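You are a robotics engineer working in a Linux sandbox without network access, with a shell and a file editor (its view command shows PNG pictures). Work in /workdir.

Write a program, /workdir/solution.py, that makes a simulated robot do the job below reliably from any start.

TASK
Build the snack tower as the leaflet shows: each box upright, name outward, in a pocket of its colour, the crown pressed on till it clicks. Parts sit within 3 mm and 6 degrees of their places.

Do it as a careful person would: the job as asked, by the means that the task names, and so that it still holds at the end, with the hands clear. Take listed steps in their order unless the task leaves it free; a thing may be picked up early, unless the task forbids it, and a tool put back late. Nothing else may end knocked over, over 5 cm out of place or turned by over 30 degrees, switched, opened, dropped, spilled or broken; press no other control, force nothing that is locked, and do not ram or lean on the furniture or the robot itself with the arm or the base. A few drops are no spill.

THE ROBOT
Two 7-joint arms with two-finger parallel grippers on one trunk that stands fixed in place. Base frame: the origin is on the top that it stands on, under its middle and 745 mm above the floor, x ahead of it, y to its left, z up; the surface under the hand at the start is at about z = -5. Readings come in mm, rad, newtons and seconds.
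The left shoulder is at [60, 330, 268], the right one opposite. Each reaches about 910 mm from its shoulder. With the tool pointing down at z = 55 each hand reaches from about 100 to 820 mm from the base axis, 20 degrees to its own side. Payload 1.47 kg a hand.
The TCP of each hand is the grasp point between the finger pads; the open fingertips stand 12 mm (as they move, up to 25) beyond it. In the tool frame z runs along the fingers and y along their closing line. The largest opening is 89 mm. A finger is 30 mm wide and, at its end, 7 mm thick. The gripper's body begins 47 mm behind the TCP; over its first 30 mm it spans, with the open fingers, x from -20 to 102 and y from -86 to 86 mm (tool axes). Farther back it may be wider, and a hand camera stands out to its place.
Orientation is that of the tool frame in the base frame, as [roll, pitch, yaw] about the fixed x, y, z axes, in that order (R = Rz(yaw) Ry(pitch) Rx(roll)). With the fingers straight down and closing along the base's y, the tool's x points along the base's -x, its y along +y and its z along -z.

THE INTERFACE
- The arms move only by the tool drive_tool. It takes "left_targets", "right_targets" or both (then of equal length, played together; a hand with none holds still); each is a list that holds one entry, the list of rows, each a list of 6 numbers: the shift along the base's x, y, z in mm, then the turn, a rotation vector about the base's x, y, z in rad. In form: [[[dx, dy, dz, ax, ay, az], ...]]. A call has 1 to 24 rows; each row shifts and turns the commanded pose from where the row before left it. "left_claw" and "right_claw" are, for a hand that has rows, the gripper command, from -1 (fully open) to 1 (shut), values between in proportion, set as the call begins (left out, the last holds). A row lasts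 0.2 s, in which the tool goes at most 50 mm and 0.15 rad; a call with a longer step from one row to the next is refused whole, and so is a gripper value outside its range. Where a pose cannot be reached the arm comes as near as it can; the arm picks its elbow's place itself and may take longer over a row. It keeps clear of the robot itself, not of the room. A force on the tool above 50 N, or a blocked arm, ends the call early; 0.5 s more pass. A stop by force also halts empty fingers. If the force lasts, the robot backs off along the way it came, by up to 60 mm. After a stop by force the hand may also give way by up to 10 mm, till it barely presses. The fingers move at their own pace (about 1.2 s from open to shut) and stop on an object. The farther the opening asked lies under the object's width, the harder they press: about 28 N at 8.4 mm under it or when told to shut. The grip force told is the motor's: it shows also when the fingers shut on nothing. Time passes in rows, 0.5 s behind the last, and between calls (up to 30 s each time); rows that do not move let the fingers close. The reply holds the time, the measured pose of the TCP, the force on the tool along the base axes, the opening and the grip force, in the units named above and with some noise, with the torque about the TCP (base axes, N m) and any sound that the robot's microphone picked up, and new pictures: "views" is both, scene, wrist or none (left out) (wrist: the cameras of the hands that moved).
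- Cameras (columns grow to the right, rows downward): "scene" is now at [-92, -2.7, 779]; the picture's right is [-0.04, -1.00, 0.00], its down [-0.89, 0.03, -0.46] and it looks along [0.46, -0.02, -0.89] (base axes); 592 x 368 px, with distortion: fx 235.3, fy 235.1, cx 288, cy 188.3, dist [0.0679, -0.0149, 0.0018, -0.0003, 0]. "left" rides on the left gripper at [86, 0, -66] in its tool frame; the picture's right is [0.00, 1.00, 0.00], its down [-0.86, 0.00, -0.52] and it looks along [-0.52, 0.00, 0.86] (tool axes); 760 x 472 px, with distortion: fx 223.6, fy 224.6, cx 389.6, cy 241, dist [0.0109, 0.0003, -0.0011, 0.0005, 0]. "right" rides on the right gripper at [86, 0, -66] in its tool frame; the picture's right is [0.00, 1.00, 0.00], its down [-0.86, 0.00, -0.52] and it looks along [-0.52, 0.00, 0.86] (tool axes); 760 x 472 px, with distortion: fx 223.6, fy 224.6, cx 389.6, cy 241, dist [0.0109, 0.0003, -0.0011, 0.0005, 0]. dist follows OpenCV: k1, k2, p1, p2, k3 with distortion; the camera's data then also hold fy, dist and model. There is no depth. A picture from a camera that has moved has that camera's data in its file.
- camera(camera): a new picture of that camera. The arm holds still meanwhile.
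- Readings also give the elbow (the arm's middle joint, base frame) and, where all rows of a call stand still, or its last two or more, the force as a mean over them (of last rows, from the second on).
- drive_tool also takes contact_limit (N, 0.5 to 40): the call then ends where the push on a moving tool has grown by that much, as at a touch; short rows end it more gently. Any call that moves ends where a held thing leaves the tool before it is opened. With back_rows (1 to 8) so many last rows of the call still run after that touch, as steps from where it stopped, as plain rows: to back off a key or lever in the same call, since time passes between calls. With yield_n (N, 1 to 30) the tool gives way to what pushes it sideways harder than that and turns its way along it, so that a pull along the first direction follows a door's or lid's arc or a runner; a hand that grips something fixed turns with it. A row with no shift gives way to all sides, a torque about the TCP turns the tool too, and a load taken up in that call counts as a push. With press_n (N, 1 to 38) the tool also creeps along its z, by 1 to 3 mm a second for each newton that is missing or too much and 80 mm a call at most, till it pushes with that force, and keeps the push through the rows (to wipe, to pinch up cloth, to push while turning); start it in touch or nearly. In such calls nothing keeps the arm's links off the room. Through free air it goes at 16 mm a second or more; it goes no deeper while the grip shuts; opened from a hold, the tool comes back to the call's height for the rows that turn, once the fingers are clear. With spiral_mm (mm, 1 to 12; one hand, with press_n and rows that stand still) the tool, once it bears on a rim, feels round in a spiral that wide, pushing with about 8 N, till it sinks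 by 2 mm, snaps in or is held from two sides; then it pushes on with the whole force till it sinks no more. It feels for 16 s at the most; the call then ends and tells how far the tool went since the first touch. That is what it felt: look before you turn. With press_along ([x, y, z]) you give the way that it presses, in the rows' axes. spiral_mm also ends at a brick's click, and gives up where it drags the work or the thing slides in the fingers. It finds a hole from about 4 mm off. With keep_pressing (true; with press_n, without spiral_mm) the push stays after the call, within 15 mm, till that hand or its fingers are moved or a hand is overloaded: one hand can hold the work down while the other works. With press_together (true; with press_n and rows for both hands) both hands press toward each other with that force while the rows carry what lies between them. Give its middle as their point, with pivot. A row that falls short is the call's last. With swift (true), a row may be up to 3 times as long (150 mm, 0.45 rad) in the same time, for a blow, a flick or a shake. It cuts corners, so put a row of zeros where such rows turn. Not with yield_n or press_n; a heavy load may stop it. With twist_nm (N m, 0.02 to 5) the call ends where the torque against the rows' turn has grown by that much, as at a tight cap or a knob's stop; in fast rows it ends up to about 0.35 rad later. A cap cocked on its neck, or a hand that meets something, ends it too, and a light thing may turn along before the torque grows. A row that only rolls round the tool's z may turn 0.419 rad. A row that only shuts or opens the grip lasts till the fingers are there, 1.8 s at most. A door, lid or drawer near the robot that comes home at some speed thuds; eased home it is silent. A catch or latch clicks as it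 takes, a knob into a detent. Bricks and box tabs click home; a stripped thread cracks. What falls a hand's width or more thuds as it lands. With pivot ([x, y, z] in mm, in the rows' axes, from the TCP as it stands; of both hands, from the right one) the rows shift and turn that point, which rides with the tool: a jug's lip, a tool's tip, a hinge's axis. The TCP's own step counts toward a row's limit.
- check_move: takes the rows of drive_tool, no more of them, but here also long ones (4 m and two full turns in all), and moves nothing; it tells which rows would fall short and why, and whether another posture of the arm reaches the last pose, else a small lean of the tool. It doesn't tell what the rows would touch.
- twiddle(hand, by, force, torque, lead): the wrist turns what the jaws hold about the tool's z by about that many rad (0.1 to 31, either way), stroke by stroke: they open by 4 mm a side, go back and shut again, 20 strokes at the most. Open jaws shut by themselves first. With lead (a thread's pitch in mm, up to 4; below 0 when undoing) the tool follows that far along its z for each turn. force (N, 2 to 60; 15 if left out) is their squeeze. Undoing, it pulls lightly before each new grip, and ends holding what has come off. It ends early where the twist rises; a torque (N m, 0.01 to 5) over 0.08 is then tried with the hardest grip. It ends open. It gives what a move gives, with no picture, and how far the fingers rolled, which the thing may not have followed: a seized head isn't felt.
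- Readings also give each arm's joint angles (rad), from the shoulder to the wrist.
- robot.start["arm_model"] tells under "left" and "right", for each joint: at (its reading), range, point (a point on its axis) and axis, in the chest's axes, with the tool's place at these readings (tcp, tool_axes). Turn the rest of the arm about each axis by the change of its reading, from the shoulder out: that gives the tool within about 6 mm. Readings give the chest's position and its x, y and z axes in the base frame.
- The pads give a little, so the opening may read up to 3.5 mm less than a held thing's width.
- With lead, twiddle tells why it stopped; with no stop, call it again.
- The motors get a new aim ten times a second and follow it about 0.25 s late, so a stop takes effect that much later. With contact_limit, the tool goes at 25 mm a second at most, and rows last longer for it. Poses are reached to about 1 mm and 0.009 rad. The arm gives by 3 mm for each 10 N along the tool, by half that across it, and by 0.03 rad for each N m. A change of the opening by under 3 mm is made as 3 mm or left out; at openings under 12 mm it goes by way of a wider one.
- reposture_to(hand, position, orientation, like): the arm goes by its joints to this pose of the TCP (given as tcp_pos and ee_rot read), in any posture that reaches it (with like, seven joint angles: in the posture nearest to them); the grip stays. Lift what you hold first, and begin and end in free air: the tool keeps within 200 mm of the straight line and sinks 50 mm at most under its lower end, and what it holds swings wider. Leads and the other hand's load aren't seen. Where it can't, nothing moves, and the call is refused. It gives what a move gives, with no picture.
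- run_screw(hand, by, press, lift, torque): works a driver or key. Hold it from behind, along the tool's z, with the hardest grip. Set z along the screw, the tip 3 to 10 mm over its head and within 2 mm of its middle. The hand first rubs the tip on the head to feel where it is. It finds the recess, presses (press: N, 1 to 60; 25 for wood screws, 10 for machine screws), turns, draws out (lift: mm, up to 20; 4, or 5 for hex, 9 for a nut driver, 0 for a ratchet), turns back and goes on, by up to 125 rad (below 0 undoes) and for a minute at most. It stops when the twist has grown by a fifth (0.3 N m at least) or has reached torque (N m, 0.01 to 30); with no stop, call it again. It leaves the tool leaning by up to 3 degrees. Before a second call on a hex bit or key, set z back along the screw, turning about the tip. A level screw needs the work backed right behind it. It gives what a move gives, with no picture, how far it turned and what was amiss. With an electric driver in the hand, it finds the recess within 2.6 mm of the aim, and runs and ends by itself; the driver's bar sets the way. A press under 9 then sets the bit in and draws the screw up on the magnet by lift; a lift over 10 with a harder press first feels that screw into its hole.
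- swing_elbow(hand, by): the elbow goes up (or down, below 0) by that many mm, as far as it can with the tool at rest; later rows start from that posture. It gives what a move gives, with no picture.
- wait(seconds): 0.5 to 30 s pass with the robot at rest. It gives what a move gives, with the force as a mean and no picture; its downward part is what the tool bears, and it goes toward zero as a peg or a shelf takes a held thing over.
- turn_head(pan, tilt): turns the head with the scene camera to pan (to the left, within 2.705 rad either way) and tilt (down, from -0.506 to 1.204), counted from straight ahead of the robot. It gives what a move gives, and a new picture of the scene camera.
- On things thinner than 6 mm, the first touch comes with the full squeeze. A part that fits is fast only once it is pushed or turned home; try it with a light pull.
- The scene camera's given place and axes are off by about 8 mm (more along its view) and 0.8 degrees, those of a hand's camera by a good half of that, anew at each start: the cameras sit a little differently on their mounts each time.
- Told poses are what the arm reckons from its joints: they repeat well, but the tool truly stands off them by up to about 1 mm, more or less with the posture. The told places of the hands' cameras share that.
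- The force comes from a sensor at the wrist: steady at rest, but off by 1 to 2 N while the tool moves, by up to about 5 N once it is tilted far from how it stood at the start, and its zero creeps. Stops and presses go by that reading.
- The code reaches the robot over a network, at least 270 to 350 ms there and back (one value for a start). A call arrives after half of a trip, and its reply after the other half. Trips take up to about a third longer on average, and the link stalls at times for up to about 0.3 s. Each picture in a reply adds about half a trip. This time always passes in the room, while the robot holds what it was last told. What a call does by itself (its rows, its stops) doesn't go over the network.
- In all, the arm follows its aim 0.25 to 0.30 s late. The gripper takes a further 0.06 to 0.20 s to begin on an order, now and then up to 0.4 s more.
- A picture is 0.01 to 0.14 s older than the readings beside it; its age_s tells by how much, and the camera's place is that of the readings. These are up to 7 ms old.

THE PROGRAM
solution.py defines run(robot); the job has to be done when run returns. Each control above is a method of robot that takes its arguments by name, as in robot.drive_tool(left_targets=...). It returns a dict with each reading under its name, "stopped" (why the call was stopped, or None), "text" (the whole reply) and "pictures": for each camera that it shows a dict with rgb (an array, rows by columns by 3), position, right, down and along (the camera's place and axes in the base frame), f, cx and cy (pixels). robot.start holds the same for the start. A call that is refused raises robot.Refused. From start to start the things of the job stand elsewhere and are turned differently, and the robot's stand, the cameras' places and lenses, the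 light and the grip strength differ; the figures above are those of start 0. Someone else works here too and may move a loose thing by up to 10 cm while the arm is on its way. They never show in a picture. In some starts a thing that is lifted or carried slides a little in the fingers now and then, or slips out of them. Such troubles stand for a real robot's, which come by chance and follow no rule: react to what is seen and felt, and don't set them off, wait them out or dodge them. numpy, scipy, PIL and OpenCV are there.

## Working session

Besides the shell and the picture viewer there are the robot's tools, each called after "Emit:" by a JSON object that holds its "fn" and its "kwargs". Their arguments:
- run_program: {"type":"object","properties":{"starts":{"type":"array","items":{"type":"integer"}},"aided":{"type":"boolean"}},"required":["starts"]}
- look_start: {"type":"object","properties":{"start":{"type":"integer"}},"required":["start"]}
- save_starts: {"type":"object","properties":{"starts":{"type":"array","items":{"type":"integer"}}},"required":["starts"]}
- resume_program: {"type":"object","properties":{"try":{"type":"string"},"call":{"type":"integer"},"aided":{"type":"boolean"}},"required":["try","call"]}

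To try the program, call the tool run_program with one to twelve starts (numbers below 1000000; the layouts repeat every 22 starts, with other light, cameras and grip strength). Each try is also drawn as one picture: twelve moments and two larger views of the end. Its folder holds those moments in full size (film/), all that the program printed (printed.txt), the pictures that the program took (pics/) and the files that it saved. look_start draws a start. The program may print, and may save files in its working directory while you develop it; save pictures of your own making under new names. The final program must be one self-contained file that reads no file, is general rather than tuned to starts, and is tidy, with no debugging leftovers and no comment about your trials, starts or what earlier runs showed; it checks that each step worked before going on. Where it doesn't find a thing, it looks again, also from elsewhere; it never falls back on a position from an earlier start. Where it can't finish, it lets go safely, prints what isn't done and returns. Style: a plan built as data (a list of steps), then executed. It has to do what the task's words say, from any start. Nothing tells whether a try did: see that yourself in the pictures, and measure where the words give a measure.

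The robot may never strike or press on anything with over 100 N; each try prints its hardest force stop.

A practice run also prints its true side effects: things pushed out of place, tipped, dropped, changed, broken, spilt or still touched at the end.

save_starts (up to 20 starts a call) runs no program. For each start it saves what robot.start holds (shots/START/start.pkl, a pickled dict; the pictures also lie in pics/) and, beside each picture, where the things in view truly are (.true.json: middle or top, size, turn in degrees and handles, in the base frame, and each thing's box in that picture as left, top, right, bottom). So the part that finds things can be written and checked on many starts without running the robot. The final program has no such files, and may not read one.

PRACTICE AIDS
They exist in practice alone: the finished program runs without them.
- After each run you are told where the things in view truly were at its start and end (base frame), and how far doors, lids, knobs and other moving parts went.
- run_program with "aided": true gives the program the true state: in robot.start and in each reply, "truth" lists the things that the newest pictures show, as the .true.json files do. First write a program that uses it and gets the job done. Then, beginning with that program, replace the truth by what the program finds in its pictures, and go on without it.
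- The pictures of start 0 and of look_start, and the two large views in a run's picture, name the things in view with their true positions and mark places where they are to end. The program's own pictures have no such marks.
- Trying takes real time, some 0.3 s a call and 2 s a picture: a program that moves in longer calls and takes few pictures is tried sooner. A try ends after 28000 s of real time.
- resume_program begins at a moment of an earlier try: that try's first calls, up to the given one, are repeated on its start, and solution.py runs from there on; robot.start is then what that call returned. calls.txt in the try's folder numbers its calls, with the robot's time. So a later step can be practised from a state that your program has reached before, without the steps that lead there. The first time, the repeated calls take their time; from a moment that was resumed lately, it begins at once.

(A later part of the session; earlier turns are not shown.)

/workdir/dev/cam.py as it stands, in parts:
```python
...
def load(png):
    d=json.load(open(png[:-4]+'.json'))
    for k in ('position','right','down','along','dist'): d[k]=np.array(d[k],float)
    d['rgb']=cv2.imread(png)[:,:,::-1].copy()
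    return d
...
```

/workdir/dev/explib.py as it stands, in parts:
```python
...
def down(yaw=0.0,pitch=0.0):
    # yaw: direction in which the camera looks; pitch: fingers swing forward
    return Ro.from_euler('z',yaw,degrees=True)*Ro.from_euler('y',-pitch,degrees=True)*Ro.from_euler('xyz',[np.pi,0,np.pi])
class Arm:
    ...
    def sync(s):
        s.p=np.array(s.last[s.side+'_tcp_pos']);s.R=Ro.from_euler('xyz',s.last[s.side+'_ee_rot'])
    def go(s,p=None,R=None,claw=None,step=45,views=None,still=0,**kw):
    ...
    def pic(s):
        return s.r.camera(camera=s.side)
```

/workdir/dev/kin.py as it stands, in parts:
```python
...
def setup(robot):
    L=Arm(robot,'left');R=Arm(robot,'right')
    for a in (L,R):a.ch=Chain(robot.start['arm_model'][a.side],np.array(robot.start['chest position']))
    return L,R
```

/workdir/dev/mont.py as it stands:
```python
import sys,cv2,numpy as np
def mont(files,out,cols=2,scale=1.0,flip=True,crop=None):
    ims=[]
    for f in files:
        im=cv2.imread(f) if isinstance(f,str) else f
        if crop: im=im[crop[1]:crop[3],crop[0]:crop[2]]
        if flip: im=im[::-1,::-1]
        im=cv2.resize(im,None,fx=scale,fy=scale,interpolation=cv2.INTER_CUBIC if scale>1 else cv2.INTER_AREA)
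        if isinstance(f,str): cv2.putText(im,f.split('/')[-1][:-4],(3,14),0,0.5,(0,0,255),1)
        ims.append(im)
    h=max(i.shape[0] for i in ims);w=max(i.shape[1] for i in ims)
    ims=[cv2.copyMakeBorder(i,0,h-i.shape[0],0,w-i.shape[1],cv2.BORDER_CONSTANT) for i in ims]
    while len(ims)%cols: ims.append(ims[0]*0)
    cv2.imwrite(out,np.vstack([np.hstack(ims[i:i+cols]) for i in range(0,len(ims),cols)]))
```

View /tmp/a.png

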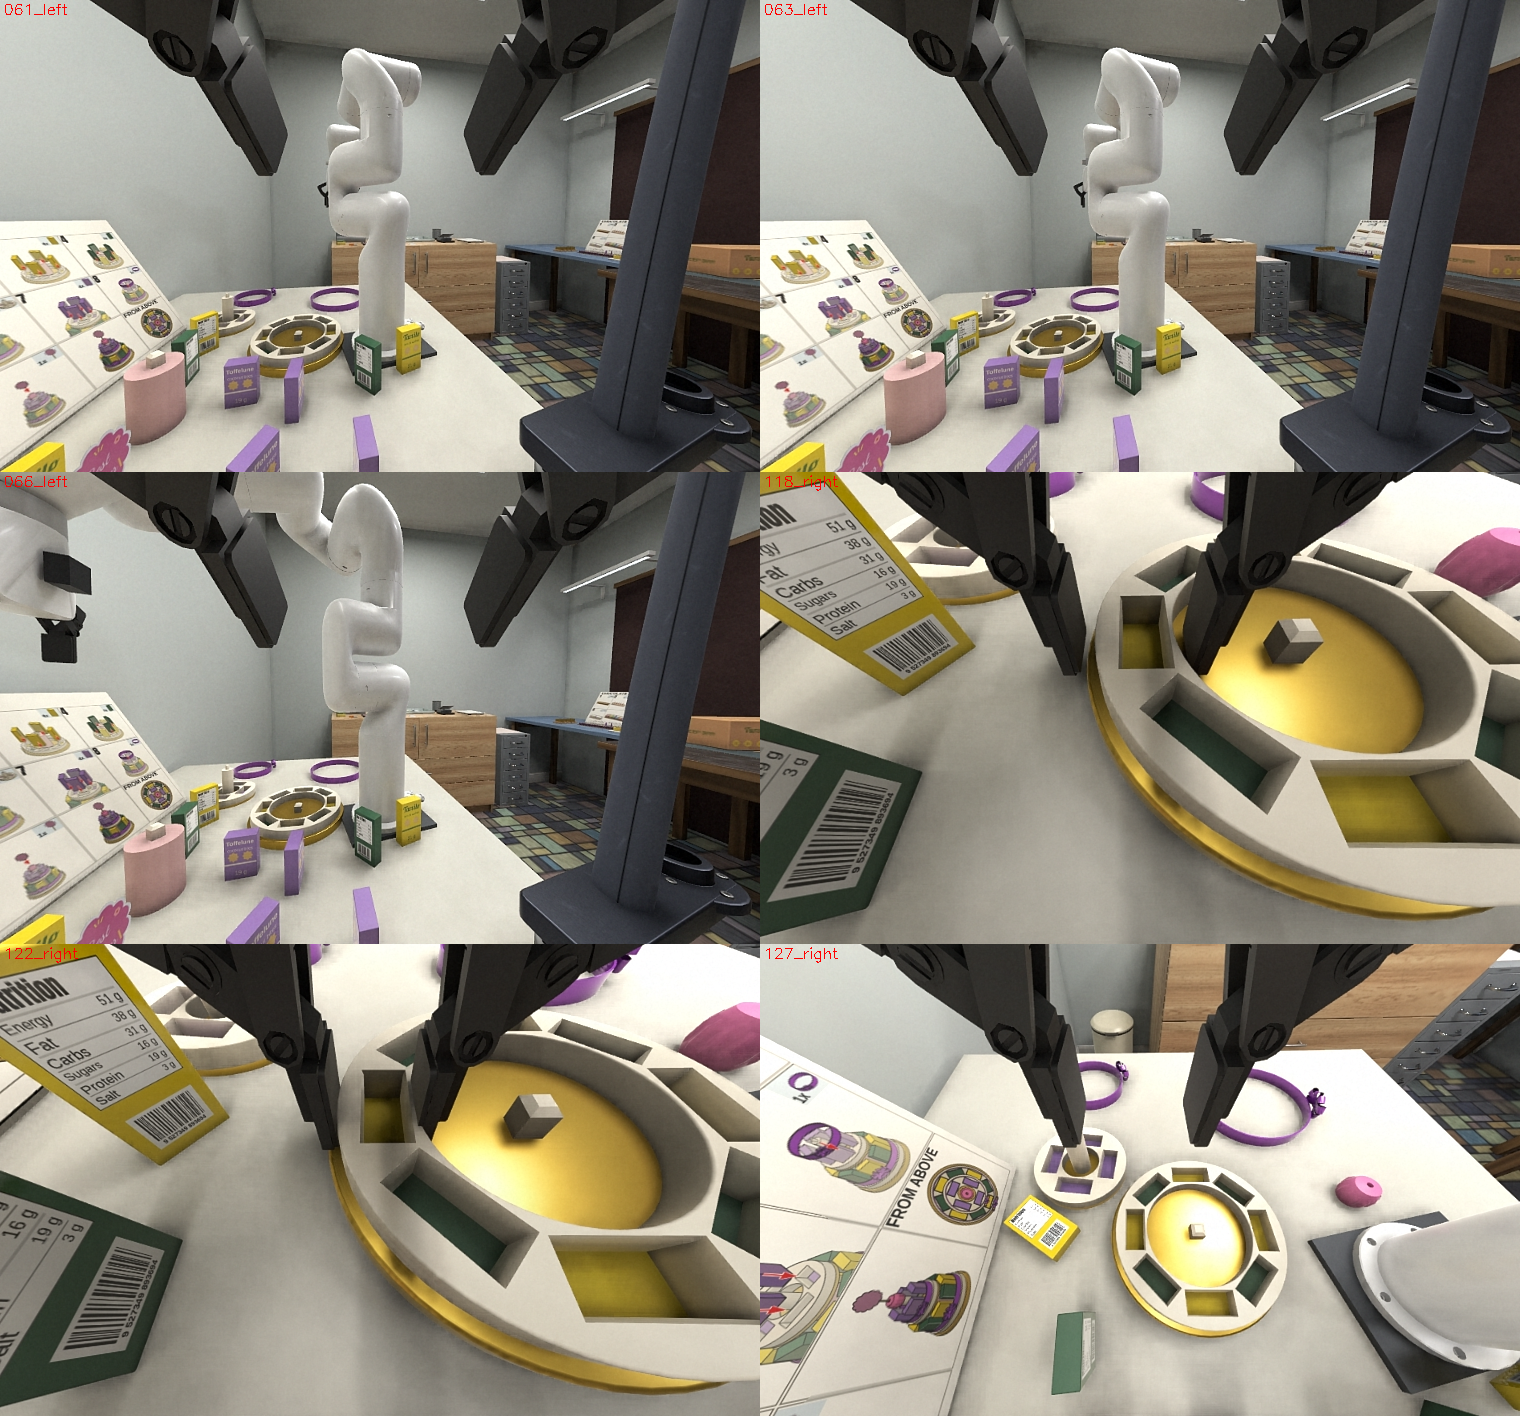

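```bash
cd /workdir
cat dev/explib.py dev/kin.py > solution.py; cat >> solution.py <<'EOF'
def run(robot):
    L,R=setup(robot);log=[]
    def shot(tag,a=L):
        r=a.pic();p=r['pictures'][a.side]
        log.append(dict(tag=tag,side=a.side,pic=p,pos=a.last[a.side+'_tcp_pos'],rot=a.last[a.side+'_ee_rot'],gap=a.last[a.side+'_finger_gap']))
        pickle.dump(log,open('log.pkl','wb'))
    def tell(tag,r):print('##',tag,{k:v for k,v in r.items() if not(k.startswith(('right','chest','head')) or k in('text','pictures','truth','left_elbow','left_joint angles','left_ft_force') or 'allow' in k)})
    cl=lambda g:1-g/44.5
    R.go([300,-560,330],down(-60))
    L.go([380,100,200],down(0))
    for g in (89,60,30,18,0):
        L.go([400,100,130],claw=cl(g),still=2);shot('fingers')
    for g in (0,30,60):
        L.go([290,-190,150],down(-60),claw=cl(g));L.go([342,-204,30]);tell('touch',L.go([342,-204,0],step=2,contact_limit=3));L.go([342,-204,100])
    B=np.array([294,7.1]);by=13.24
    L.go([*B,150],down(by),claw=cl(30));L.go([*B,34]);tell('peg',L.go(claw=1,still=2))
    tell('lift',L.go([*B,44],step=1,contact_limit=15,still=2));shot('base');tell('down',L.go([*B,34],step=2));L.go(claw=cl(30),still=1);L.go([*B,170]);shot('base')
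    def pick(tag,x,y,z,yaw,g0,g1,zup=200):
        L.go([*L.p[:2],max(zup,L.p[2])]);L.go([x,y,zup],down(yaw),claw=cl(g0));L.go([x,y,z+30]);L.go([x,y,z],step=10,still=1);shot(tag+' open');tell(tag+' grip',L.go(claw=cl(g1),still=2));shot(tag+' grip')
        tell(tag+' lift',L.go([x,y,z+25],step=5,still=2));L.go([x,y,zup],still=1);shot(tag+' held')
    def put(tag,xy,z,yaw,g0,lim=8,zup=200,above=25,dz=3):
        L.go([*xy,zup],down(yaw));L.go([*xy,z+above],step=25,still=2);shot(tag+' above')
        tell(tag+' put',L.go([*xy,z-dz],step=2,contact_limit=lim));shot(tag+' in')
    def free(tag,g0):
        tell(tag+' free',L.go(claw=cl(g0),still=2));L.go(L.p+[0,0,70],step=20);shot(tag+' done')
    u=lambda a:np.array([np.cos(np.radians(a)),np.sin(np.radians(a))])
    pick('drum',428.2,194.7,66,-13.4,75,50);put('drum',B,80,by,0);free('drum',70)
    pick('box',213,163,64,10,34,16.5);put('box',B+68*u(by+90),78,by,0);free('box',28)
    pick('box',269,173,64,111,34,10);put('box',B+68*u(by+225),78,by+135,0);free('box',28)
    L.go(L.p+[0,0,60],down(60))
    pick('box',369,402,64,99,34,17.5);put('box',B+68*u(by-45),78,by+45,0);free('box',28)
    H=np.array([342.5,-204.1])+83.6*u(by+90)
    pick('hoop',*H,24,by,20,0);put('hoop',B+83.6*u(by+90),105,by,0,dz=0);free('hoop',14)
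    pick('tier',506.7,-117.35,62,12.7,44,16,240);put('tier',B,155,by,0,zup=240);free('tier',44)
    pick('pbox',424,342,51,45,34,16.5,280);put('pbox',B+37*u(by+90),150,by,0,zup=280);free('pbox',26)
    pick('crown',216.1,-285,22,-45,58,30,260);put('crown',B,187,-45,0,zup=260,lim=4,above=18)
    tell('press',L.go(L.p-[0,0,16],step=1,contact_limit=36));shot('crown pressed');L.go(L.p+[0,0,8],step=2);free('crown',55)
    pick('topper',360,270,76,70,30,0,300);put('topper',B,260,by+90,0,zup=300,lim=4,above=26,dz=8);free('topper',25)
    L.go([190,-20,290],down(by,35));shot('final')
EOF
```

```text
(no output)
```

Emit:
{"fn": "run_program", "kwargs": {"starts": [0], "aided": true}}

```text
start 0: the program ran to its end; ended at 340 s after 201 calls; force stops 0; side effects: none; picture: runs/008_start0/film.png
truly, at the start (base frame, mm): tower base middle [293.0, 7.0, 10.0], turned -77.0 degrees; tower drum middle [428.0, 194.0, 43.0], turned 77.0 degrees; upper tier middle [506.0, -117.0, 36.0], turned -77.0 degrees; wafer snack box middle [213.0, 163.0, 33.0], turned -170.0 degrees; cracker snack box middle [269.0, 173.0, 33.0], turned 111.0 degrees; wafer snack box middle [126.0, 27.0, 33.0], turned -55.0 degrees; cracker snack box middle [169.0, 228.0, 33.0], turned 25.0 degrees; wafer snack box middle [179.0, 298.0, 33.0], turned -112.0 degrees; cracker snack box middle [369.0, 402.0, 33.0], turned 99.0 degrees; wafer snack box middle [459.0, 1.0, 33.0], turned -64.0 degrees; cracker snack box middle [110.0, 81.0, 33.0], turned 32.0 degrees; coconut snack box middle [69.0, 198.0, 26.0], turned -138.0 degrees; coconut snack box middle [253.0, 347.0, 26.0], turned -79.0 degrees; coconut snack box middle [424.0, 342.0, 26.0], turned -135.0 degrees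; coconut snack box middle [256.0, 233.0, 26.0], turned 179.0 degrees; large ribbon hoop middle [336.0, -205.0, 14.0], turned -77.0 degrees
truly, at the end (base frame, mm): tower base middle [293.0, 8.0, 10.0], turned -77.0 degrees; tower drum middle [294.0, 8.0, 57.0], turned 103.0 degrees; upper tier middle [294.0, 8.0, 129.0], turned -77.0 degrees; wafer snack box middle [278.0, 74.0, 47.0], turned -167.0 degrees; cracker snack box middle [258.0, -50.0, 47.0], turned 149.0 degrees; wafer snack box middle [126.0, 27.0, 33.0], turned -55.0 degrees; cracker snack box middle [169.0, 228.0, 33.0], turned 25.0 degrees; wafer snack box middle [179.0, 298.0, 33.0], turned -112.0 degrees; wafer snack box middle [459.0, 1.0, 33.0], turned -64.0 degrees; cracker snack box middle [110.0, 81.0, 33.0], turned 32.0 degrees; coconut snack box middle [69.0, 198.0, 26.0], turned -138.0 degrees; coconut snack box middle [253.0, 347.0, 26.0], turned -79.0 degrees; coconut snack box middle [286.0, 43.0, 124.0], turned -167.0 degrees; coconut snack box middle [256.0, 233.0, 26.0], turned 179.0 degrees; large ribbon hoop middle [290.0, 8.0, 44.0], turned -83.0 degrees; small ribbon hoop middle [577.0, -271.0, 10.0], turned -77.0 degrees
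 t 313.0 F [0.0, 0.1, 0.5] gap 29.5 q [-1.815, 0.639, 1.901, 2.756, -0.859, 0.834, -1.103]
left at [360. 270.  76.] err [-1.3  0.1 -1.9] rot [-0.26  0.13 -0.29] t 315.8 F [-0.2, 0.2, 0.7] gap 5.2 q [-1.815, 0.641, 1.901, 2.756, -0.859, 0.834, -1.103]
## topper grip {'stopped': None, 'time': 315.8, 'left_tcp_pos': [358.7, 270.1, 74.1], 'left_ee_rot': [3.141, -0.005, -1.925], 'left_mean force': [-0.12, 0.12, 0.59], 'left_moment': [-0.02, -0.02, 0.01], 'left_finger_gap': 5.2, 'left_grasp_force': 26.5}
left at [360. 270. 101.] err [-0.8  0.7 -2.1] rot [-0.26  0.13 -0.29] t 318.6 F [0.2, 0.1, 0.5] gap 5.2 q [-1.868, 0.717, 1.998, 2.735, -0.822, 0.944, -1.114]
## topper lift {'stopped': None, 'time': 318.6, 'left_tcp_pos': [359.2, 270.7, 98.9], 'left_ee_rot': [3.141, -0.005, -1.925], 'left_mean force': [0.09, 0.13, 0.64], 'left_moment': [-0.02, 0.03, 0.01], 'left_finger_gap': 5.2, 'left_grasp_force': 26.3}
left at [360. 270. 300.] err [-1.4  0.4 -2. ] rot [-0.35  0.22 -0.29] t 320.7 F [0.0, 0.1, 0.6] gap 5.2 q [-1.911, 0.876, 2.44, 2.342, -0.513, 1.545, -1.176]
left at [294.    7.1 300. ] err [-0.3  0.7 -2.2] rot [-0.4  -0.07 -0.02] t 324.3 F [0.0, 0.2, 0.4] gap 5.2 q [-1.632, 0.321, 2.649, 2.126, -0.152, 1.299, -0.26]
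left at [294.    7.1 286. ] err [-1.2 -0.3 -2. ] rot [-0.29 -0.03 -0.02] t 326.6 F [0.0, 0.0, 0.5] gap 5.2 q [-1.623, 0.316, 2.639, 2.161, -0.157, 1.258, -0.257]
left at [294.    7.1 252. ] err [-0.5  0.1 -1.8] rot [-0.4  -0.06 -0.02] t 331.4 F [0.3, 0.0, 0.6] gap 5.2 q [-1.606, 0.302, 2.606, 2.243, -0.164, 1.161, -0.255]
## topper put {'stopped': None, 'time': 331.4, 'left_tcp_pos': [293.5, 7.2, 250.2], 'left_ee_rot': [3.141, -0.007, -1.34], 'left_moment': [-0.03, 0.01, 0.01], 'left_finger_gap': 5.2, 'left_grasp_force': 26.7}
left at [294.    7.1 252. ] err [-0.5  0.  -1.9] rot [-0.4  -0.06 -0.02] t 333.8 F [0.2, 0.1, 0.9] gap 24.8 q [-1.606, 0.302, 2.606, 2.243, -0.164, 1.159, -0.255]
## topper free {'stopped': None, 'time': 333.8, 'left_tcp_pos': [293.5, 7.1, 250.1], 'left_ee_rot': [3.141, -0.007, -1.34], 'left_mean force': [0.2, 0.04, 0.73], 'left_moment': [-0.04, 0.01, 0.01], 'left_finger_gap': 24.8, 'left_grasp_force': 0.0}
left at [294.    7.1 322. ] err [-1.2  0.7 -1.9] rot [-0.4  -0.06 -0.02] t 335.5 F [-0.1, 0.1, 0.5] gap 24.8 q [-1.599, 0.33, 2.634, 2.066, -0.159, 1.363, -0.25]
left at [190. -20. 290.] err [-1.4 -0.8 -2.4] rot [-0.31  0.16 -0.1 ] t 339.4 F [1.3, 0.0, -1.5] gap 24.8 q [-1.011, 0.347, 2.662, 2.241, -0.726, 1.487, -1.051]
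```

```bash
cd /workdir/runs/008_start0; grep -E "^(##|Trace|[A-Z][a-zA-Z]*Error)" printed.txt | sed "s/left_//g; s/'stopped': None, //; s/(the readings are from after the stop); the commanded pose is now the measured one//g; s/'//g" | cut -c1-400
```

```text
## touch {stopped: "stopped in row 7 (left hand): the force on the tool changed by as much as was asked; the commanded pose now lies on the rows line, as far along as the tool got", time: 26.3, tcp_pos: [341.9, -204.1, 19.5], ee_rot: [3.142, -0.002, 2.093], moment: [-0.02, -0.04, 0.0], finger_gap: 0.0, grasp_force: 22.7, stopped in row 7 (left hand): "the force on the tool changed by as much as wa
## touch {stopped: "stopped in row 7 (left hand): the force on the tool changed by as much as was asked; the commanded pose now lies on the rows line, as far along as the tool got", time: 33.8, tcp_pos: [341.8, -204.0, 20.3], ee_rot: [3.14, 0.002, 2.094], moment: [-0.04, 0.03, 0.0], finger_gap: 30.0, grasp_force: 0.0, stopped in row 7 (left hand): "the force on the tool changed by as much as was a
## touch {stopped: "stopped in row 9 (left hand): the force on the tool changed by as much as was asked; the commanded pose now lies on the rows line, as far along as the tool got", time: 40.8, tcp_pos: [342.2, -205.0, 16.6], ee_rot: [3.14, 0.002, 2.094], moment: [-0.04, -0.01, -0.01], finger_gap: 60.1, grasp_force: 0.1, stopped in row 9 (left hand): "the force on the tool changed by as much as wa
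## peg {time: 49.4, tcp_pos: [293.2, 7.0, 34.5], ee_rot: [-3.14, 0.0, -2.906], mean force: [-1.17, 1.4, 7.0], moment: [0.03, -0.01, -0.02], finger_gap: 14.0, grasp_force: 28.0}
## lift {time: 52.7, tcp_pos: [293.7, 7.8, 42.7], ee_rot: [-3.138, -0.002, -2.904], mean force: [-0.19, 0.27, -7.44], moment: [-0.06, -0.01, 0.01], finger_gap: 14.0, grasp_force: 27.9}
## down {time: 55.3, tcp_pos: [293.5, 7.6, 34.5], ee_rot: [-3.14, 0.0, -2.904], moment: [-0.01, 0.07, -0.03], finger_gap: 14.0, grasp_force: 28.0}
## drum grip {time: 70.3, tcp_pos: [428.5, 195.4, 65.5], ee_rot: [-3.14, -0.005, 2.911], mean force: [-0.13, 0.27, 0.1], moment: [-0.04, -0.02, 0.0], finger_gap: 56.0, grasp_force: 16.0}
## drum lift {time: 73.2, tcp_pos: [428.6, 195.9, 90.0], ee_rot: [-3.14, -0.005, 2.911], mean force: [0.06, 0.33, -0.74], moment: [-0.08, 0.01, 0.0], finger_gap: 56.0, grasp_force: 16.3}
## drum put {stopped: "stopped in row 8 (left hand): the force on the tool changed by as much as was asked; the commanded pose now lies on the rows line, as far along as the tool got", time: 82.7, tcp_pos: [294.0, 7.5, 92.4], ee_rot: [-3.142, -0.002, -2.911], moment: [0.0, 0.02, 0.01], finger_gap: 56.0, grasp_force: 16.6, stopped in row 8 (left hand): "the force on the tool changed by as much as w
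## drum free {time: 85.5, tcp_pos: [294.0, 7.5, 92.4], ee_rot: [-3.142, -0.002, -2.911], mean force: [-0.13, 0.33, -0.22], moment: [-0.02, 0.01, 0.0], finger_gap: 70.0, grasp_force: 0.1}
## box grip {time: 96.6, tcp_pos: [213.0, 164.2, 64.9], ee_rot: [-3.14, 0.002, -2.967], mean force: [0.04, 0.1, 0.05], moment: [-0.01, -0.01, -0.01], finger_gap: 17.6, grasp_force: 3.8}
## box lift {time: 99.4, tcp_pos: [213.3, 163.6, 89.2], ee_rot: [-3.14, 0.002, -2.967], mean force: [-0.01, 0.2, -0.27], moment: [-0.03, 0.04, 0.0], finger_gap: 17.6, grasp_force: 3.6}
## box put {time: 109.4, tcp_pos: [278.5, 73.4, 77.4], ee_rot: [-3.138, 0.0, -2.906], moment: [-0.08, 0.02, 0.01], finger_gap: 17.6, grasp_force: 4.4}
## box free {time: 112.3, tcp_pos: [278.5, 73.4, 77.3], ee_rot: [-3.138, 0.0, -2.904], mean force: [0.07, 0.5, 0.24], moment: [-0.08, 0.01, 0.0], finger_gap: 28.4, grasp_force: 0.0}
## box grip {time: 125.1, tcp_pos: [269.3, 173.5, 65.3], ee_rot: [-3.138, -0.002, -1.203], mean force: [0.05, 0.27, 0.07], moment: [-0.04, 0.0, 0.0], finger_gap: 16.8, grasp_force: 18.0}
## box lift {time: 127.9, tcp_pos: [269.5, 173.6, 89.8], ee_rot: [-3.138, -0.002, -1.203], mean force: [0.1, 0.29, -0.25], moment: [-0.05, 0.02, 0.0], finger_gap: 16.8, grasp_force: 17.7}
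## box put {stopped: "stopped in row 14 (left hand): the force on the tool changed by as much as was asked; the commanded pose now lies on the rows line, as far along as the tool got", time: 140.1, tcp_pos: [258.2, -50.3, 79.4], ee_rot: [-3.138, -0.002, -0.551], moment: [-0.08, 0.03, 0.0], finger_gap: 16.8, grasp_force: 18.1, stopped in row 14 (left hand): "the force on the tool changed by as much
## box free {time: 142.5, tcp_pos: [258.2, -50.4, 79.4], ee_rot: [-3.138, -0.002, -0.551], mean force: [-0.1, 0.34, 0.09], moment: [-0.05, 0.0, 0.0], finger_gap: 27.6, grasp_force: 0.1}
## box grip {time: 158.0, tcp_pos: [369.3, 402.0, 63.7], ee_rot: [-3.141, 0.003, -1.414], mean force: [-0.03, -0.02, 0.29], moment: [-0.02, -0.01, 0.0], finger_gap: 18.1, grasp_force: 0.8}
## box lift {time: 160.8, tcp_pos: [369.3, 401.9, 88.2], ee_rot: [-3.14, 0.004, -1.413], mean force: [-0.02, -0.03, 0.02], moment: [-0.01, -0.01, -0.01], finger_gap: 18.1, grasp_force: 0.8}
## box put {time: 174.0, tcp_pos: [352.1, -28.7, 74.9], ee_rot: [-3.14, 0.002, -2.123], moment: [0.0, 0.05, 0.0], finger_gap: 18.1, grasp_force: 0.2}
## box free {time: 176.1, tcp_pos: [352.1, -28.6, 74.8], ee_rot: [-3.14, 0.002, -2.123], mean force: [0.04, -0.1, 0.42], moment: [0.01, 0.02, 0.0], finger_gap: 28.0, grasp_force: 0.0}
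## hoop grip {time: 187.8, tcp_pos: [324.0, -122.3, 23.7], ee_rot: [3.14, 0.003, -2.911], mean force: [0.1, -0.06, 0.16], moment: [0.03, 0.0, 0.02], finger_gap: 4.3, grasp_force: 26.3}
## hoop lift {time: 190.6, tcp_pos: [324.3, -123.1, 49.1], ee_rot: [3.14, 0.003, -2.911], mean force: [0.09, 0.02, 0.14], moment: [-0.02, 0.03, 0.0], finger_gap: 4.3, grasp_force: 25.5}
## hoop put {stopped: "stopped in row 13 (left hand): the force on the tool changed by as much as was asked; the commanded pose now lies on the rows line, as far along as the tool got", time: 200.9, tcp_pos: [275.9, 88.0, 109.0], ee_rot: [3.14, 0.003, -2.913], moment: [0.04, -0.02, 0.0], finger_gap: 4.3, grasp_force: 25.6, stopped in row 13 (left hand): "the force on the tool changed by as much as
## hoop free {time: 203.4, tcp_pos: [275.8, 88.3, 109.7], ee_rot: [3.14, 0.002, -2.913], mean force: [-0.16, 0.07, 1.51], moment: [0.01, 0.0, 0.01], finger_gap: 14.0, grasp_force: 0.1}
## tier grip {time: 217.2, tcp_pos: [507.3, -116.4, 62.1], ee_rot: [-3.139, -0.005, -2.916], mean force: [0.1, 0.12, 0.47], moment: [-0.04, -0.03, -0.01], finger_gap: 23.9, grasp_force: 20.9}
## tier lift {time: 220.1, tcp_pos: [507.1, -117.0, 86.7], ee_rot: [-3.139, -0.005, -2.916], mean force: [-0.14, 0.31, -0.55], moment: [-0.04, -0.02, 0.01], finger_gap: 23.9, grasp_force: 21.4}
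## tier put {stopped: "stopped in row 14 (left hand): the force on the tool changed by as much as was asked; the commanded pose now lies on the rows line, as far along as the tool got", time: 232.2, tcp_pos: [294.8, 7.3, 155.7], ee_rot: [-3.14, -0.004, -2.91], moment: [-0.01, -0.01, 0.0], finger_gap: 23.9, grasp_force: 21.7, stopped in row 14 (left hand): "the force on the tool changed by as much 
## tier free {time: 235.5, tcp_pos: [294.7, 7.4, 155.6], ee_rot: [-3.138, -0.004, -2.91], mean force: [-0.04, 0.15, 0.74], moment: [-0.03, -0.02, 0.0], finger_gap: 44.0, grasp_force: 0.0}
## pbox grip {time: 249.0, tcp_pos: [422.8, 342.2, 50.6], ee_rot: [3.14, 0.0, -2.354], mean force: [0.18, 0.26, 0.49], moment: [-0.03, 0.03, 0.01], finger_gap: 18.1, grasp_force: 4.1}
## pbox lift {time: 251.8, tcp_pos: [422.9, 341.9, 76.0], ee_rot: [3.14, 0.0, -2.354], mean force: [0.02, 0.2, 0.16], moment: [-0.02, 0.01, -0.01], finger_gap: 18.1, grasp_force: 4.4}
## pbox put {time: 263.4, tcp_pos: [285.0, 42.7, 148.4], ee_rot: [-3.138, 0.005, -2.904], moment: [0.0, 0.07, 0.0], finger_gap: 18.1, grasp_force: 3.8}
## pbox free {time: 265.6, tcp_pos: [284.8, 43.2, 147.2], ee_rot: [-3.14, -0.003, -2.904], mean force: [0.1, 0.64, 1.11], moment: [0.01, 0.05, 0.01], finger_gap: 25.6, grasp_force: 0.0}
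## crown grip {time: 280.9, tcp_pos: [215.5, -285.4, 22.3], ee_rot: [3.14, 0.002, 2.361], mean force: [0.13, 0.13, 0.78], moment: [-0.03, 0.01, 0.01], finger_gap: 35.6, grasp_force: 16.1}
## crown lift {time: 283.8, tcp_pos: [215.2, -285.8, 46.8], ee_rot: [3.14, 0.002, 2.361], mean force: [-0.02, 0.39, 0.53], moment: [-0.05, -0.02, 0.01], finger_gap: 35.6, grasp_force: 16.6}
## crown put {stopped: "stopped in row 7 (left hand): the force on the tool changed by as much as was asked; the commanded pose now lies on the rows line, as far along as the tool got", time: 293.6, tcp_pos: [292.5, 6.5, 197.7], ee_rot: [-3.142, 0.002, 2.361], moment: [-0.04, -0.01, 0.01], finger_gap: 35.6, grasp_force: 16.2, stopped in row 7 (left hand): "the force on the tool changed by as much 
## press {time: 298.2, tcp_pos: [293.9, 3.5, 192.4], ee_rot: [-3.142, 0.011, 2.361], moment: [0.14, -0.03, 0.0], finger_gap: 35.6, grasp_force: 16.8}
## crown free {time: 302.4, tcp_pos: [292.4, 6.4, 190.0], ee_rot: [-3.14, 0.007, 2.361], mean force: [0.09, -0.1, 1.16], moment: [-0.03, 0.0, 0.0], finger_gap: 54.5, grasp_force: 0.1}
## topper grip {time: 315.8, tcp_pos: [358.7, 270.1, 74.1], ee_rot: [3.141, -0.005, -1.925], mean force: [-0.12, 0.12, 0.59], moment: [-0.02, -0.02, 0.01], finger_gap: 5.2, grasp_force: 26.5}
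## topper lift {time: 318.6, tcp_pos: [359.2, 270.7, 98.9], ee_rot: [3.141, -0.005, -1.925], mean force: [0.09, 0.13, 0.64], moment: [-0.02, 0.03, 0.01], finger_gap: 5.2, grasp_force: 26.3}
## topper put {time: 331.4, tcp_pos: [293.5, 7.2, 250.2], ee_rot: [3.141, -0.007, -1.34], moment: [-0.03, 0.01, 0.01], finger_gap: 5.2, grasp_force: 26.7}
## topper free {time: 333.8, tcp_pos: [293.5, 7.1, 250.1], ee_rot: [3.141, -0.007, -1.34], mean force: [0.2, 0.04, 0.73], moment: [-0.04, 0.01, 0.01], finger_gap: 24.8, grasp_force: 0.0}
```

```bash
cd /workdir/dev; grep -iE "click|thud|sound|left the" ../runs/008_start0/printed.txt | cut -c1-200; python3 -c "
from mont import mont
import pickle,cv2
log=pickle.load(open('../runs/008_start0/log.pkl','rb'))
print(' '.join(f\"{i}:{l['tag']}\" for i,l in enumerate(log)))
def g(i):
    im=log[i]['pic']['rgb'][::-1,::-1,::-1][:,145:595].copy();cv2.putText(im,f\"{i} {log[i]['tag']}\",(3,465),0,.6,(0,0,255),2);return im
mont([g(i) for i in (7,10,12,13,16,28,31,34,36,40,46,52,54,56,59,62)],'/tmp/a.png',4,flip=False)
"
```

```text
0:fingers 1:fingers 2:fingers 3:fingers 4:fingers 5:base 6:base 7:drum open 8:drum grip 9:drum held 10:drum above 11:drum in 12:drum done 13:box open 14:box grip 15:box held 16:box above 17:box in 18:box done 19:box open 20:box grip 21:box held 22:box above 23:box in 24:box done 25:box open 26:box grip 27:box held 28:box above 29:box in 30:box done 31:hoop open 32:hoop grip 33:hoop held 34:hoop above 35:hoop in 36:hoop done 37:tier open 38:tier grip 39:tier held 40:tier above 41:tier in 42:tier done 43:pbox open 44:pbox grip 45:pbox held 46:pbox above 47:pbox in 48:pbox done 49:crown open 50:crown grip 51:crown held 52:crown above 53:crown in 54:crown pressed 55:crown done 56:topper open 57:topper grip 58:topper held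 59:topper above 60:topper in 61:topper done 62:final
```

View /tmp/a.png

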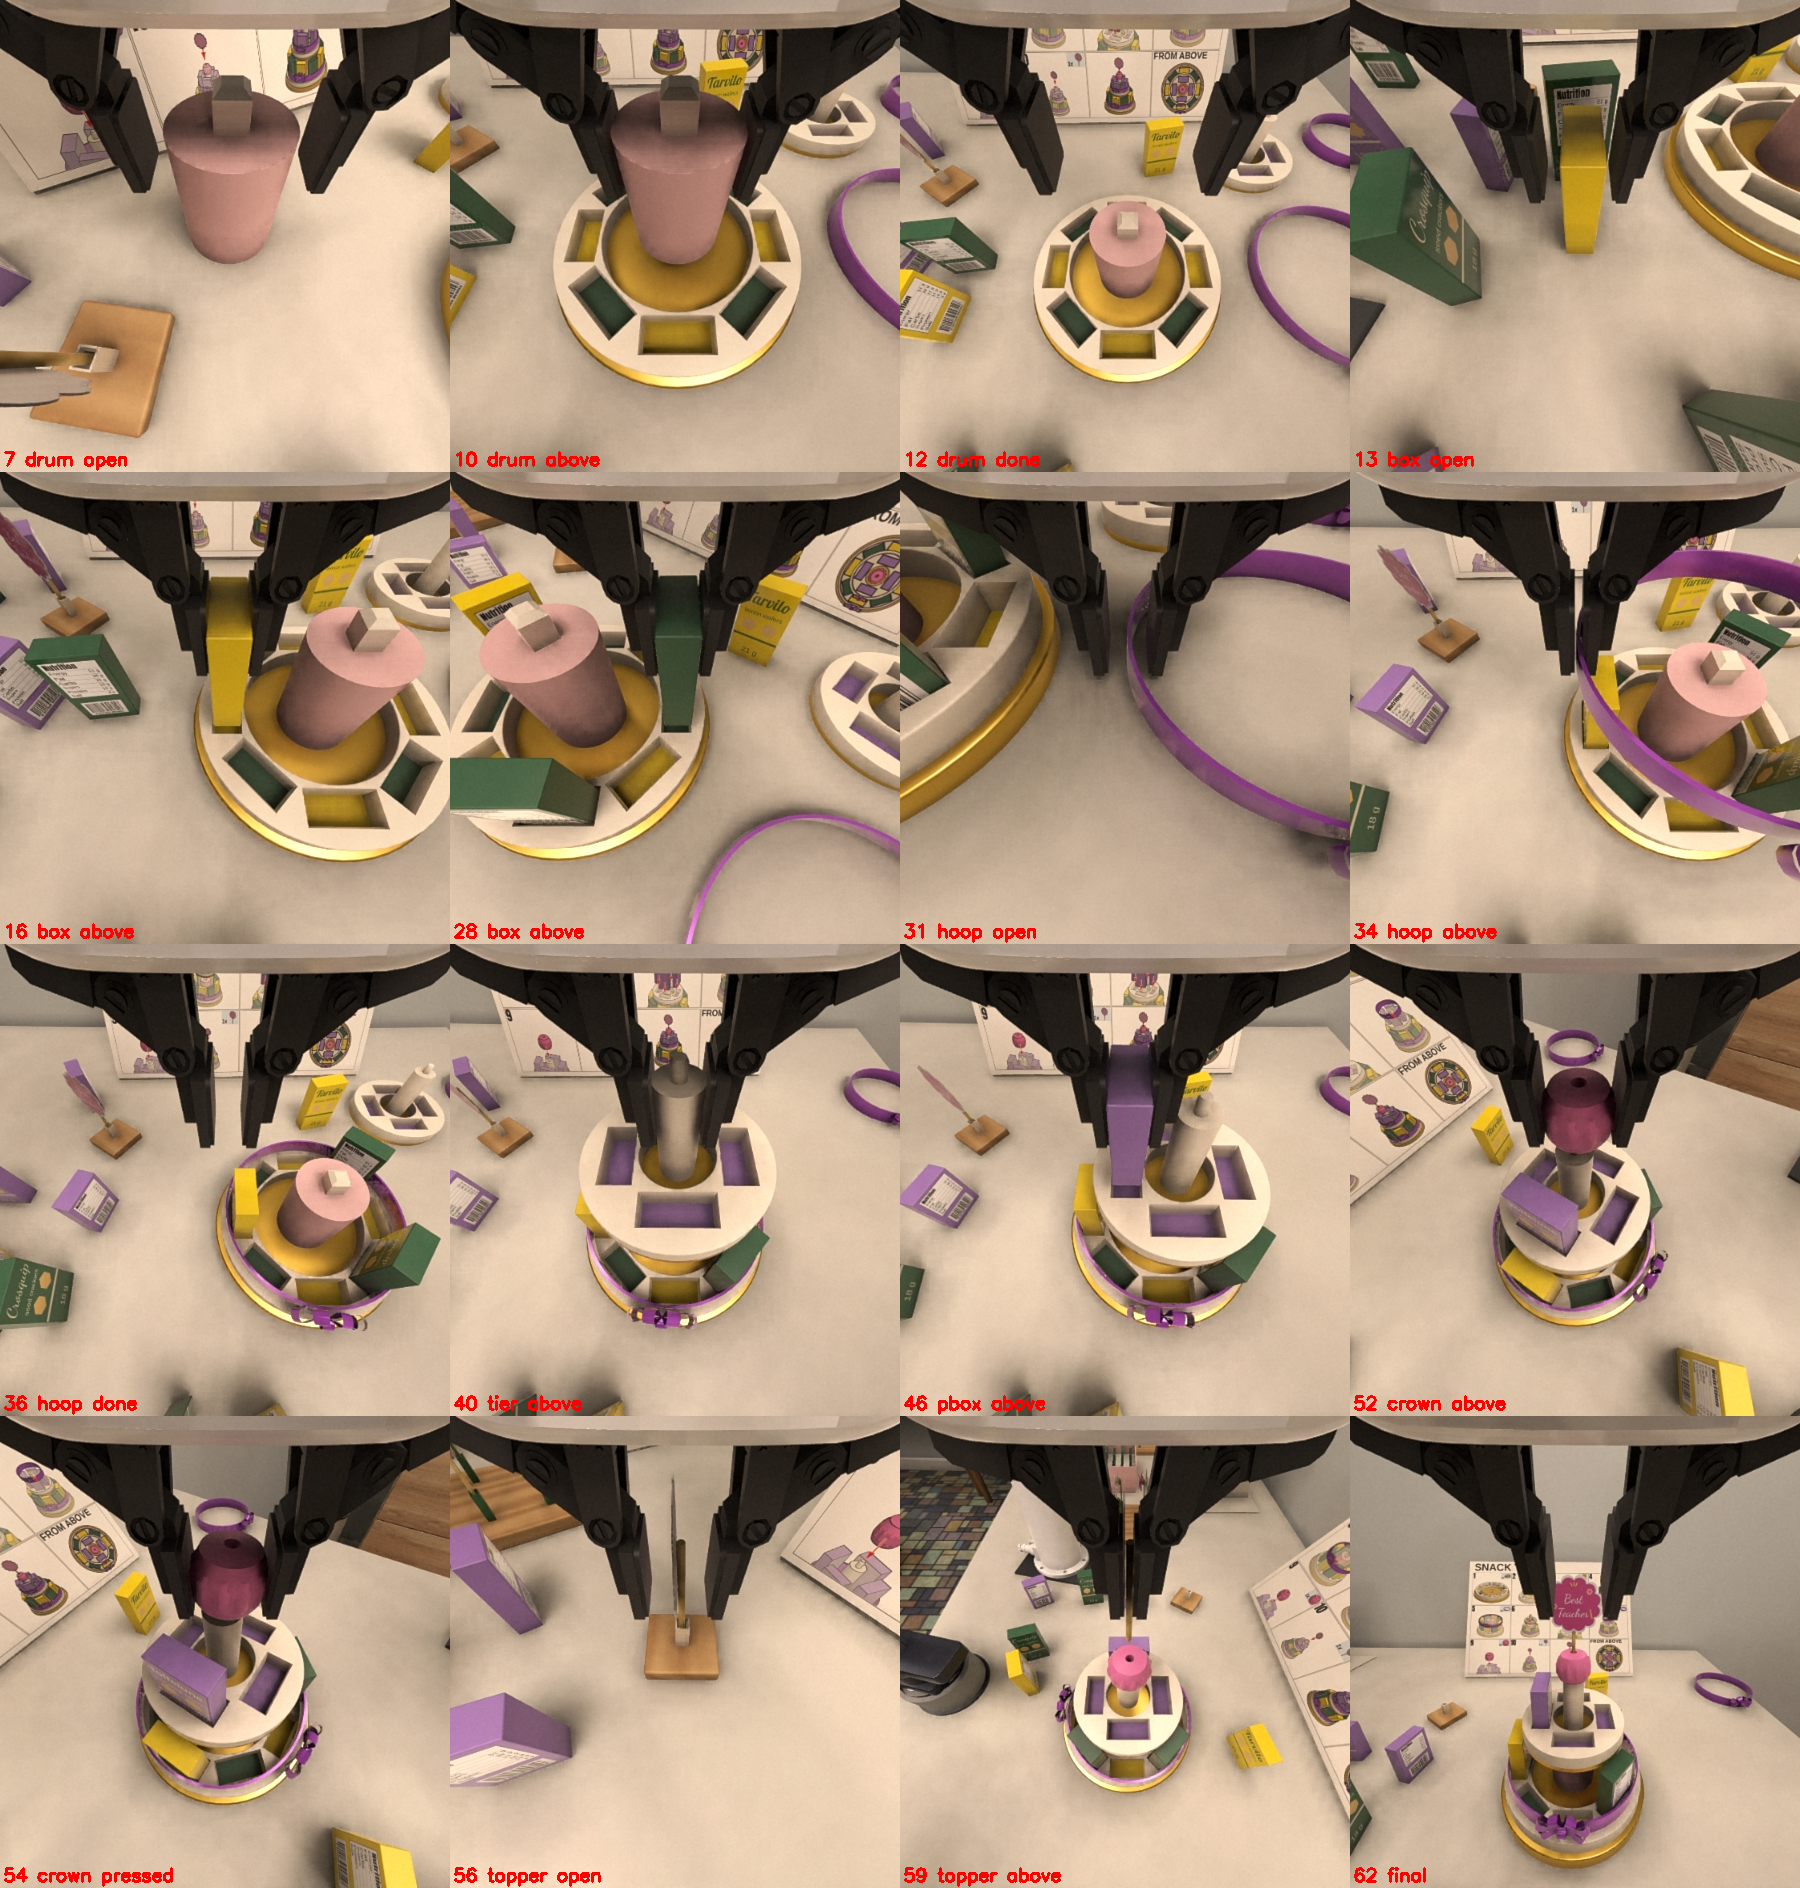

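```bash
cd /workdir
awk '$2>284 && $2<304' runs/008_start0/calls.txt
cat dev/explib.py dev/kin.py | sed "s/^        print(s.side,'at'.*/        pass/" > dev/ex.py
cat >> dev/ex.py <<'EOF'
cl=lambda g:1-g/44.5
def tell(tag,r,s='left'):print('##',tag,r['time'],r[s+'_tcp_pos'],r[s+'_ft_force'],r[s+'_finger_gap'],r[s+'_grasp_force'],[l[:200] for l in r['text'].split('\n') if not l.startswith(('left_','right_','chest','head','time','left joints','right joints'))],[k for k in r if 'ound' in k or 'ear' in k])
EOF
cp dev/ex.py solution.py; cat >> solution.py <<'EOF'
def run(robot):
    L=Arm(robot,'left')
    L.go([294.4,7.6,202],step=2,still=2)
    tell('touch',L.go([294.4,7.6,185],step=1,contact_limit=3))
    for f in (6,12,18,24,30,36):
        tell(f'press{f}',L.go(still=6,press_n=f,yield_n=2));L.sync()
    L.pic()
    tell('free',L.go(claw=cl(55),still=2));L.go(L.p+[0,0,50]);L.pic()
    L.go([294.4,7.6,225],claw=1,still=6)
    tell('touch',L.go([294.4,7.6,205],step=1,contact_limit=3))
    tell('press',L.go(still=10,press_n=36));L.sync();L.go(L.p+[0,0,70]);L.pic()
    a=np.radians(187);c=np.array([296.5,8.5])+103*np.array([np.cos(a),np.sin(a)])
    L.go([*c,280],down(7),claw=cl(75));L.go([c[0]-5,c[1],130],down(7,15));L.pic()
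    tell('down',L.go([c[0]-5,c[1],62],step=3,contact_limit=3));L.pic();tell('bow',L.go(claw=1,still=3));L.pic()
EOF
```

```text
169 285.9 s drive_tool
170 286.3 s camera
171 288.9 s drive_tool
172 290.9 s drive_tool
173 291.2 s camera
174 293.6 s drive_tool
175 293.9 s camera
176 298.2 s drive_tool
177 298.5 s camera
178 300.4 s drive_tool
179 302.4 s drive_tool
```

Emit:
{"fn": "resume_program", "kwargs": {"try": "runs/008_start0", "call": 172, "aided": true}}

```text
start 0: the program ran to its end; ended at 339 s after 24 calls; force stops 0; side effects: tw hoop large is still touched; picture: runs/009_start0/film.png
truly, at the start (base frame, mm): tower base middle [293.0, 7.0, 10.0], turned -77.0 degrees; tower drum middle [428.0, 194.0, 43.0], turned 77.0 degrees; upper tier middle [506.0, -117.0, 36.0], turned -77.0 degrees; wafer snack box middle [213.0, 163.0, 33.0], turned -170.0 degrees; cracker snack box middle [269.0, 173.0, 33.0], turned 111.0 degrees; wafer snack box middle [126.0, 27.0, 33.0], turned -55.0 degrees; cracker snack box middle [169.0, 228.0, 33.0], turned 25.0 degrees; wafer snack box middle [179.0, 298.0, 33.0], turned -112.0 degrees; cracker snack box middle [369.0, 402.0, 33.0], turned 99.0 degrees; wafer snack box middle [459.0, 1.0, 33.0], turned -64.0 degrees; cracker snack box middle [110.0, 81.0, 33.0], turned 32.0 degrees; coconut snack box middle [69.0, 198.0, 26.0], turned -138.0 degrees; coconut snack box middle [253.0, 347.0, 26.0], turned -79.0 degrees; coconut snack box middle [424.0, 342.0, 26.0], turned -135.0 degrees; coconut snack box middle [256.0, 233.0, 26.0], turned 179.0 degrees; large ribbon hoop middle [336.0, -205.0, 14.0], turned -77.0 degrees
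truly, at the end (base frame, mm): tower base middle [293.0, 8.0, 10.0], turned -77.0 degrees; tower drum middle [294.0, 8.0, 57.0], turned 104.0 degrees; upper tier middle [294.0, 8.0, 129.0], turned -75.0 degrees; cracker snack box middle [258.0, -50.0, 47.0], turned 149.0 degrees; wafer snack box middle [126.0, 27.0, 33.0], turned -55.0 degrees; cracker snack box middle [169.0, 228.0, 33.0], turned 25.0 degrees; wafer snack box middle [179.0, 298.0, 33.0], turned -112.0 degrees; cracker snack box middle [352.0, -28.0, 47.0], turned 58.0 degrees; wafer snack box middle [459.0, 1.0, 33.0], turned -64.0 degrees; cracker snack box middle [110.0, 81.0, 33.0], turned 32.0 degrees; coconut snack box middle [69.0, 198.0, 26.0], turned -138.0 degrees; coconut snack box middle [253.0, 347.0, 26.0], turned -79.0 degrees; coconut snack box middle [256.0, 233.0, 26.0], turned 179.0 degrees; large ribbon hoop middle [290.0, 8.0, 44.0], turned -83.0 degrees; small ribbon hoop middle [577.0, -271.0, 10.0], turned -77.0 degrees; tower topper middle [359.0, 270.0, 56.0], turned -111.0 degrees
d one
## press36 310.2 [294.2, 7.4, 143.8] [-0.4, 1.1, 2.3] 30.4 5.0 ['stopped in row 7 (left hand): the held thing left the tool; the commanded pose is now the measured one'] []
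## free 312.7 [294.4, 7.4, 143.9] [0.1, 0.0, 0.6] 54.5 0.0 [] []
STOP stopped in row 12 (left hand): the force on the tool changed by as much as was asked; the commanded pose now lies on the row's line, as far along as the tool got
## touch 320.2 [295.0, 8.0, 214.8] [-0.2, 0.4, 1.1] 0.0 22.6 ["stopped in row 12 (left hand): the force on the tool changed by as much as was asked; the commanded pose now lies on the row's line, as far along as the tool got"] []
time: 323.3
left_tcp_pos: [297.3, 3.1, 215.1]
left_ee_rot: [-3.136, 0.019, 2.358]
left_ft_force: [-2.2, 5.1, 35.1]
left_mean force: [-1.95, 5.03, 31.09]
left_moment: [0.13, 0.09, -0.02]
left_finger_gap: 0.0
left_grasp_force: 21.6
left_joint angles: [-0.888, 0.606, 2.002, 2.279, -0.593, 1.192, -2.499]
left_elbow: [191.1, 415.2, 521.2]
right_tcp_pos: [300.6, -559.8, 330.8]
right_ee_rot: [3.14, -0.002, 2.096]
right_ft_force: [-0.1, -0.3, 0.5]
right_mean force: [0.03, -0.33, 0.49]
right_moment: [0.05, -0.02, 0.01]
right_finger_gap: 88.8
right_grasp_force: 0.1
right_joint angles: [-0.089, -0.586, -0.497, 2.204, -0.267, 1.47, -2.581]
right_elbow: [-65.0, -344.0, 537.9]
left joints allow a turn about the tool's z of: [0.873, -5.934]
chest position: [-0.1, -0.1, 268.0]
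chest axes: [[1.0, 0.0, 0.0003], [0.0, 1.0, 0.0], [-0.0003, 0.0, 1.0]]
head pan, tilt: [-0.04, 1.096]
## press 323.3 [297.3, 3.1, 215.1] [-2.2, 5.1, 35.1] 0.0 21.6 [] []
time: 324.5
left_tcp_pos: [294.7, 7.6, 266.8]
left_ee_rot: [3.138, 0.012, 2.358]
left_ft_force: [-0.1, 0.1, 0.6]
left_moment: [-0.02, -0.01, -0.01]
left_finger_gap: 0.0
left_grasp_force: 23.2
left_joint angles: [-0.92, 0.63, 2.112, 2.178, -0.553, 1.349, -2.506]
left_elbow: [186.9, 423.1, 520.9]
right_tcp_pos: [300.7, -559.8, 330.7]
right_ee_rot: [3.14, -0.002, 2.096]
right_ft_force: [0.2, -0.1, 0.5]
right_moment: [0.02, 0.02, 0.01]
right_finger_gap: 88.8
right_grasp_force: 0.1
right_joint angles: [-0.089, -0.586, -0.497, 2.204, -0.265, 1.47, -2.581]
right_elbow: [-65.0, -344.0, 537.9]
left joints allow a turn about the tool's z of: [1.047, -5.934]
chest position: [0.0, -0.1, 268.0]
chest axes: [[1.0, 0.0, 0.0], [0.0, 1.0, 0.0], [0.0, 0.0, 1.0]]
head pan, tilt: [-0.04, 1.096]
## down 335.0 [190.1, -3.9, 61.1] [0.5, 0.3, -0.1] 75.2 0.2 [] []
## bow 337.9 [190.1, -4.1, 61.6] [0.5, 0.3, 0.0] 51.9 27.7 [] []
```

```bash
cd /workdir/runs/009_start0; grep "^##" printed.txt | cut -c1-230 | head -8; cd ../../dev; python3 -c "
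from mont import mont
import glob
f=sorted(glob.glob('../runs/009_start0/pics/*left.png'))
print(f);mont(f[-6:],'/tmp/a.png',3,crop=(165,0,615,472))
"
```

```text
## touch 296.4 [294.5, 7.5, 189.0] [-0.1, 0.7, 1.7] 35.6 16.3 ["stopped in row 15 (left hand): the force on the tool changed by as much as was asked; the commanded pose now lies on the row's line, as far along as the tool got"] []
## press6 298.6 [294.7, 6.7, 189.2] [-0.5, 1.6, 7.5] 35.6 16.6 [] []
## press12 300.9 [294.6, 6.8, 189.0] [-0.3, 2.1, 11.3] 35.6 17.2 [] []
## press18 303.2 [294.7, 6.6, 188.9] [-0.5, 3.2, 18.7] 35.6 16.0 [] []
## press24 305.5 [294.7, 7.1, 184.4] [0.4, 0.9, 20.8] 35.6 16.5 [] []
## press30 307.8 [295.2, 6.8, 170.4] [-0.2, 0.7, 20.2] 34.9 16.4 ['heard: snap'] ['heard']
## press36 310.2 [294.2, 7.4, 143.8] [-0.4, 1.1, 2.3] 30.4 5.0 ['stopped in row 7 (left hand): the held thing left the tool; the commanded pose is now the measured one'] []
## free 312.7 [294.4, 7.4, 143.9] [0.1, 0.0, 0.6] 54.5 0.0 [] []
['../runs/009_start0/pics/217_left.png', '../runs/009_start0/pics/220_left.png', '../runs/009_start0/pics/225_left.png', '../runs/009_start0/pics/229_left.png', '../runs/009_start0/pics/231_left.png', '../runs/009_start0/pics/233_left.png']
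```

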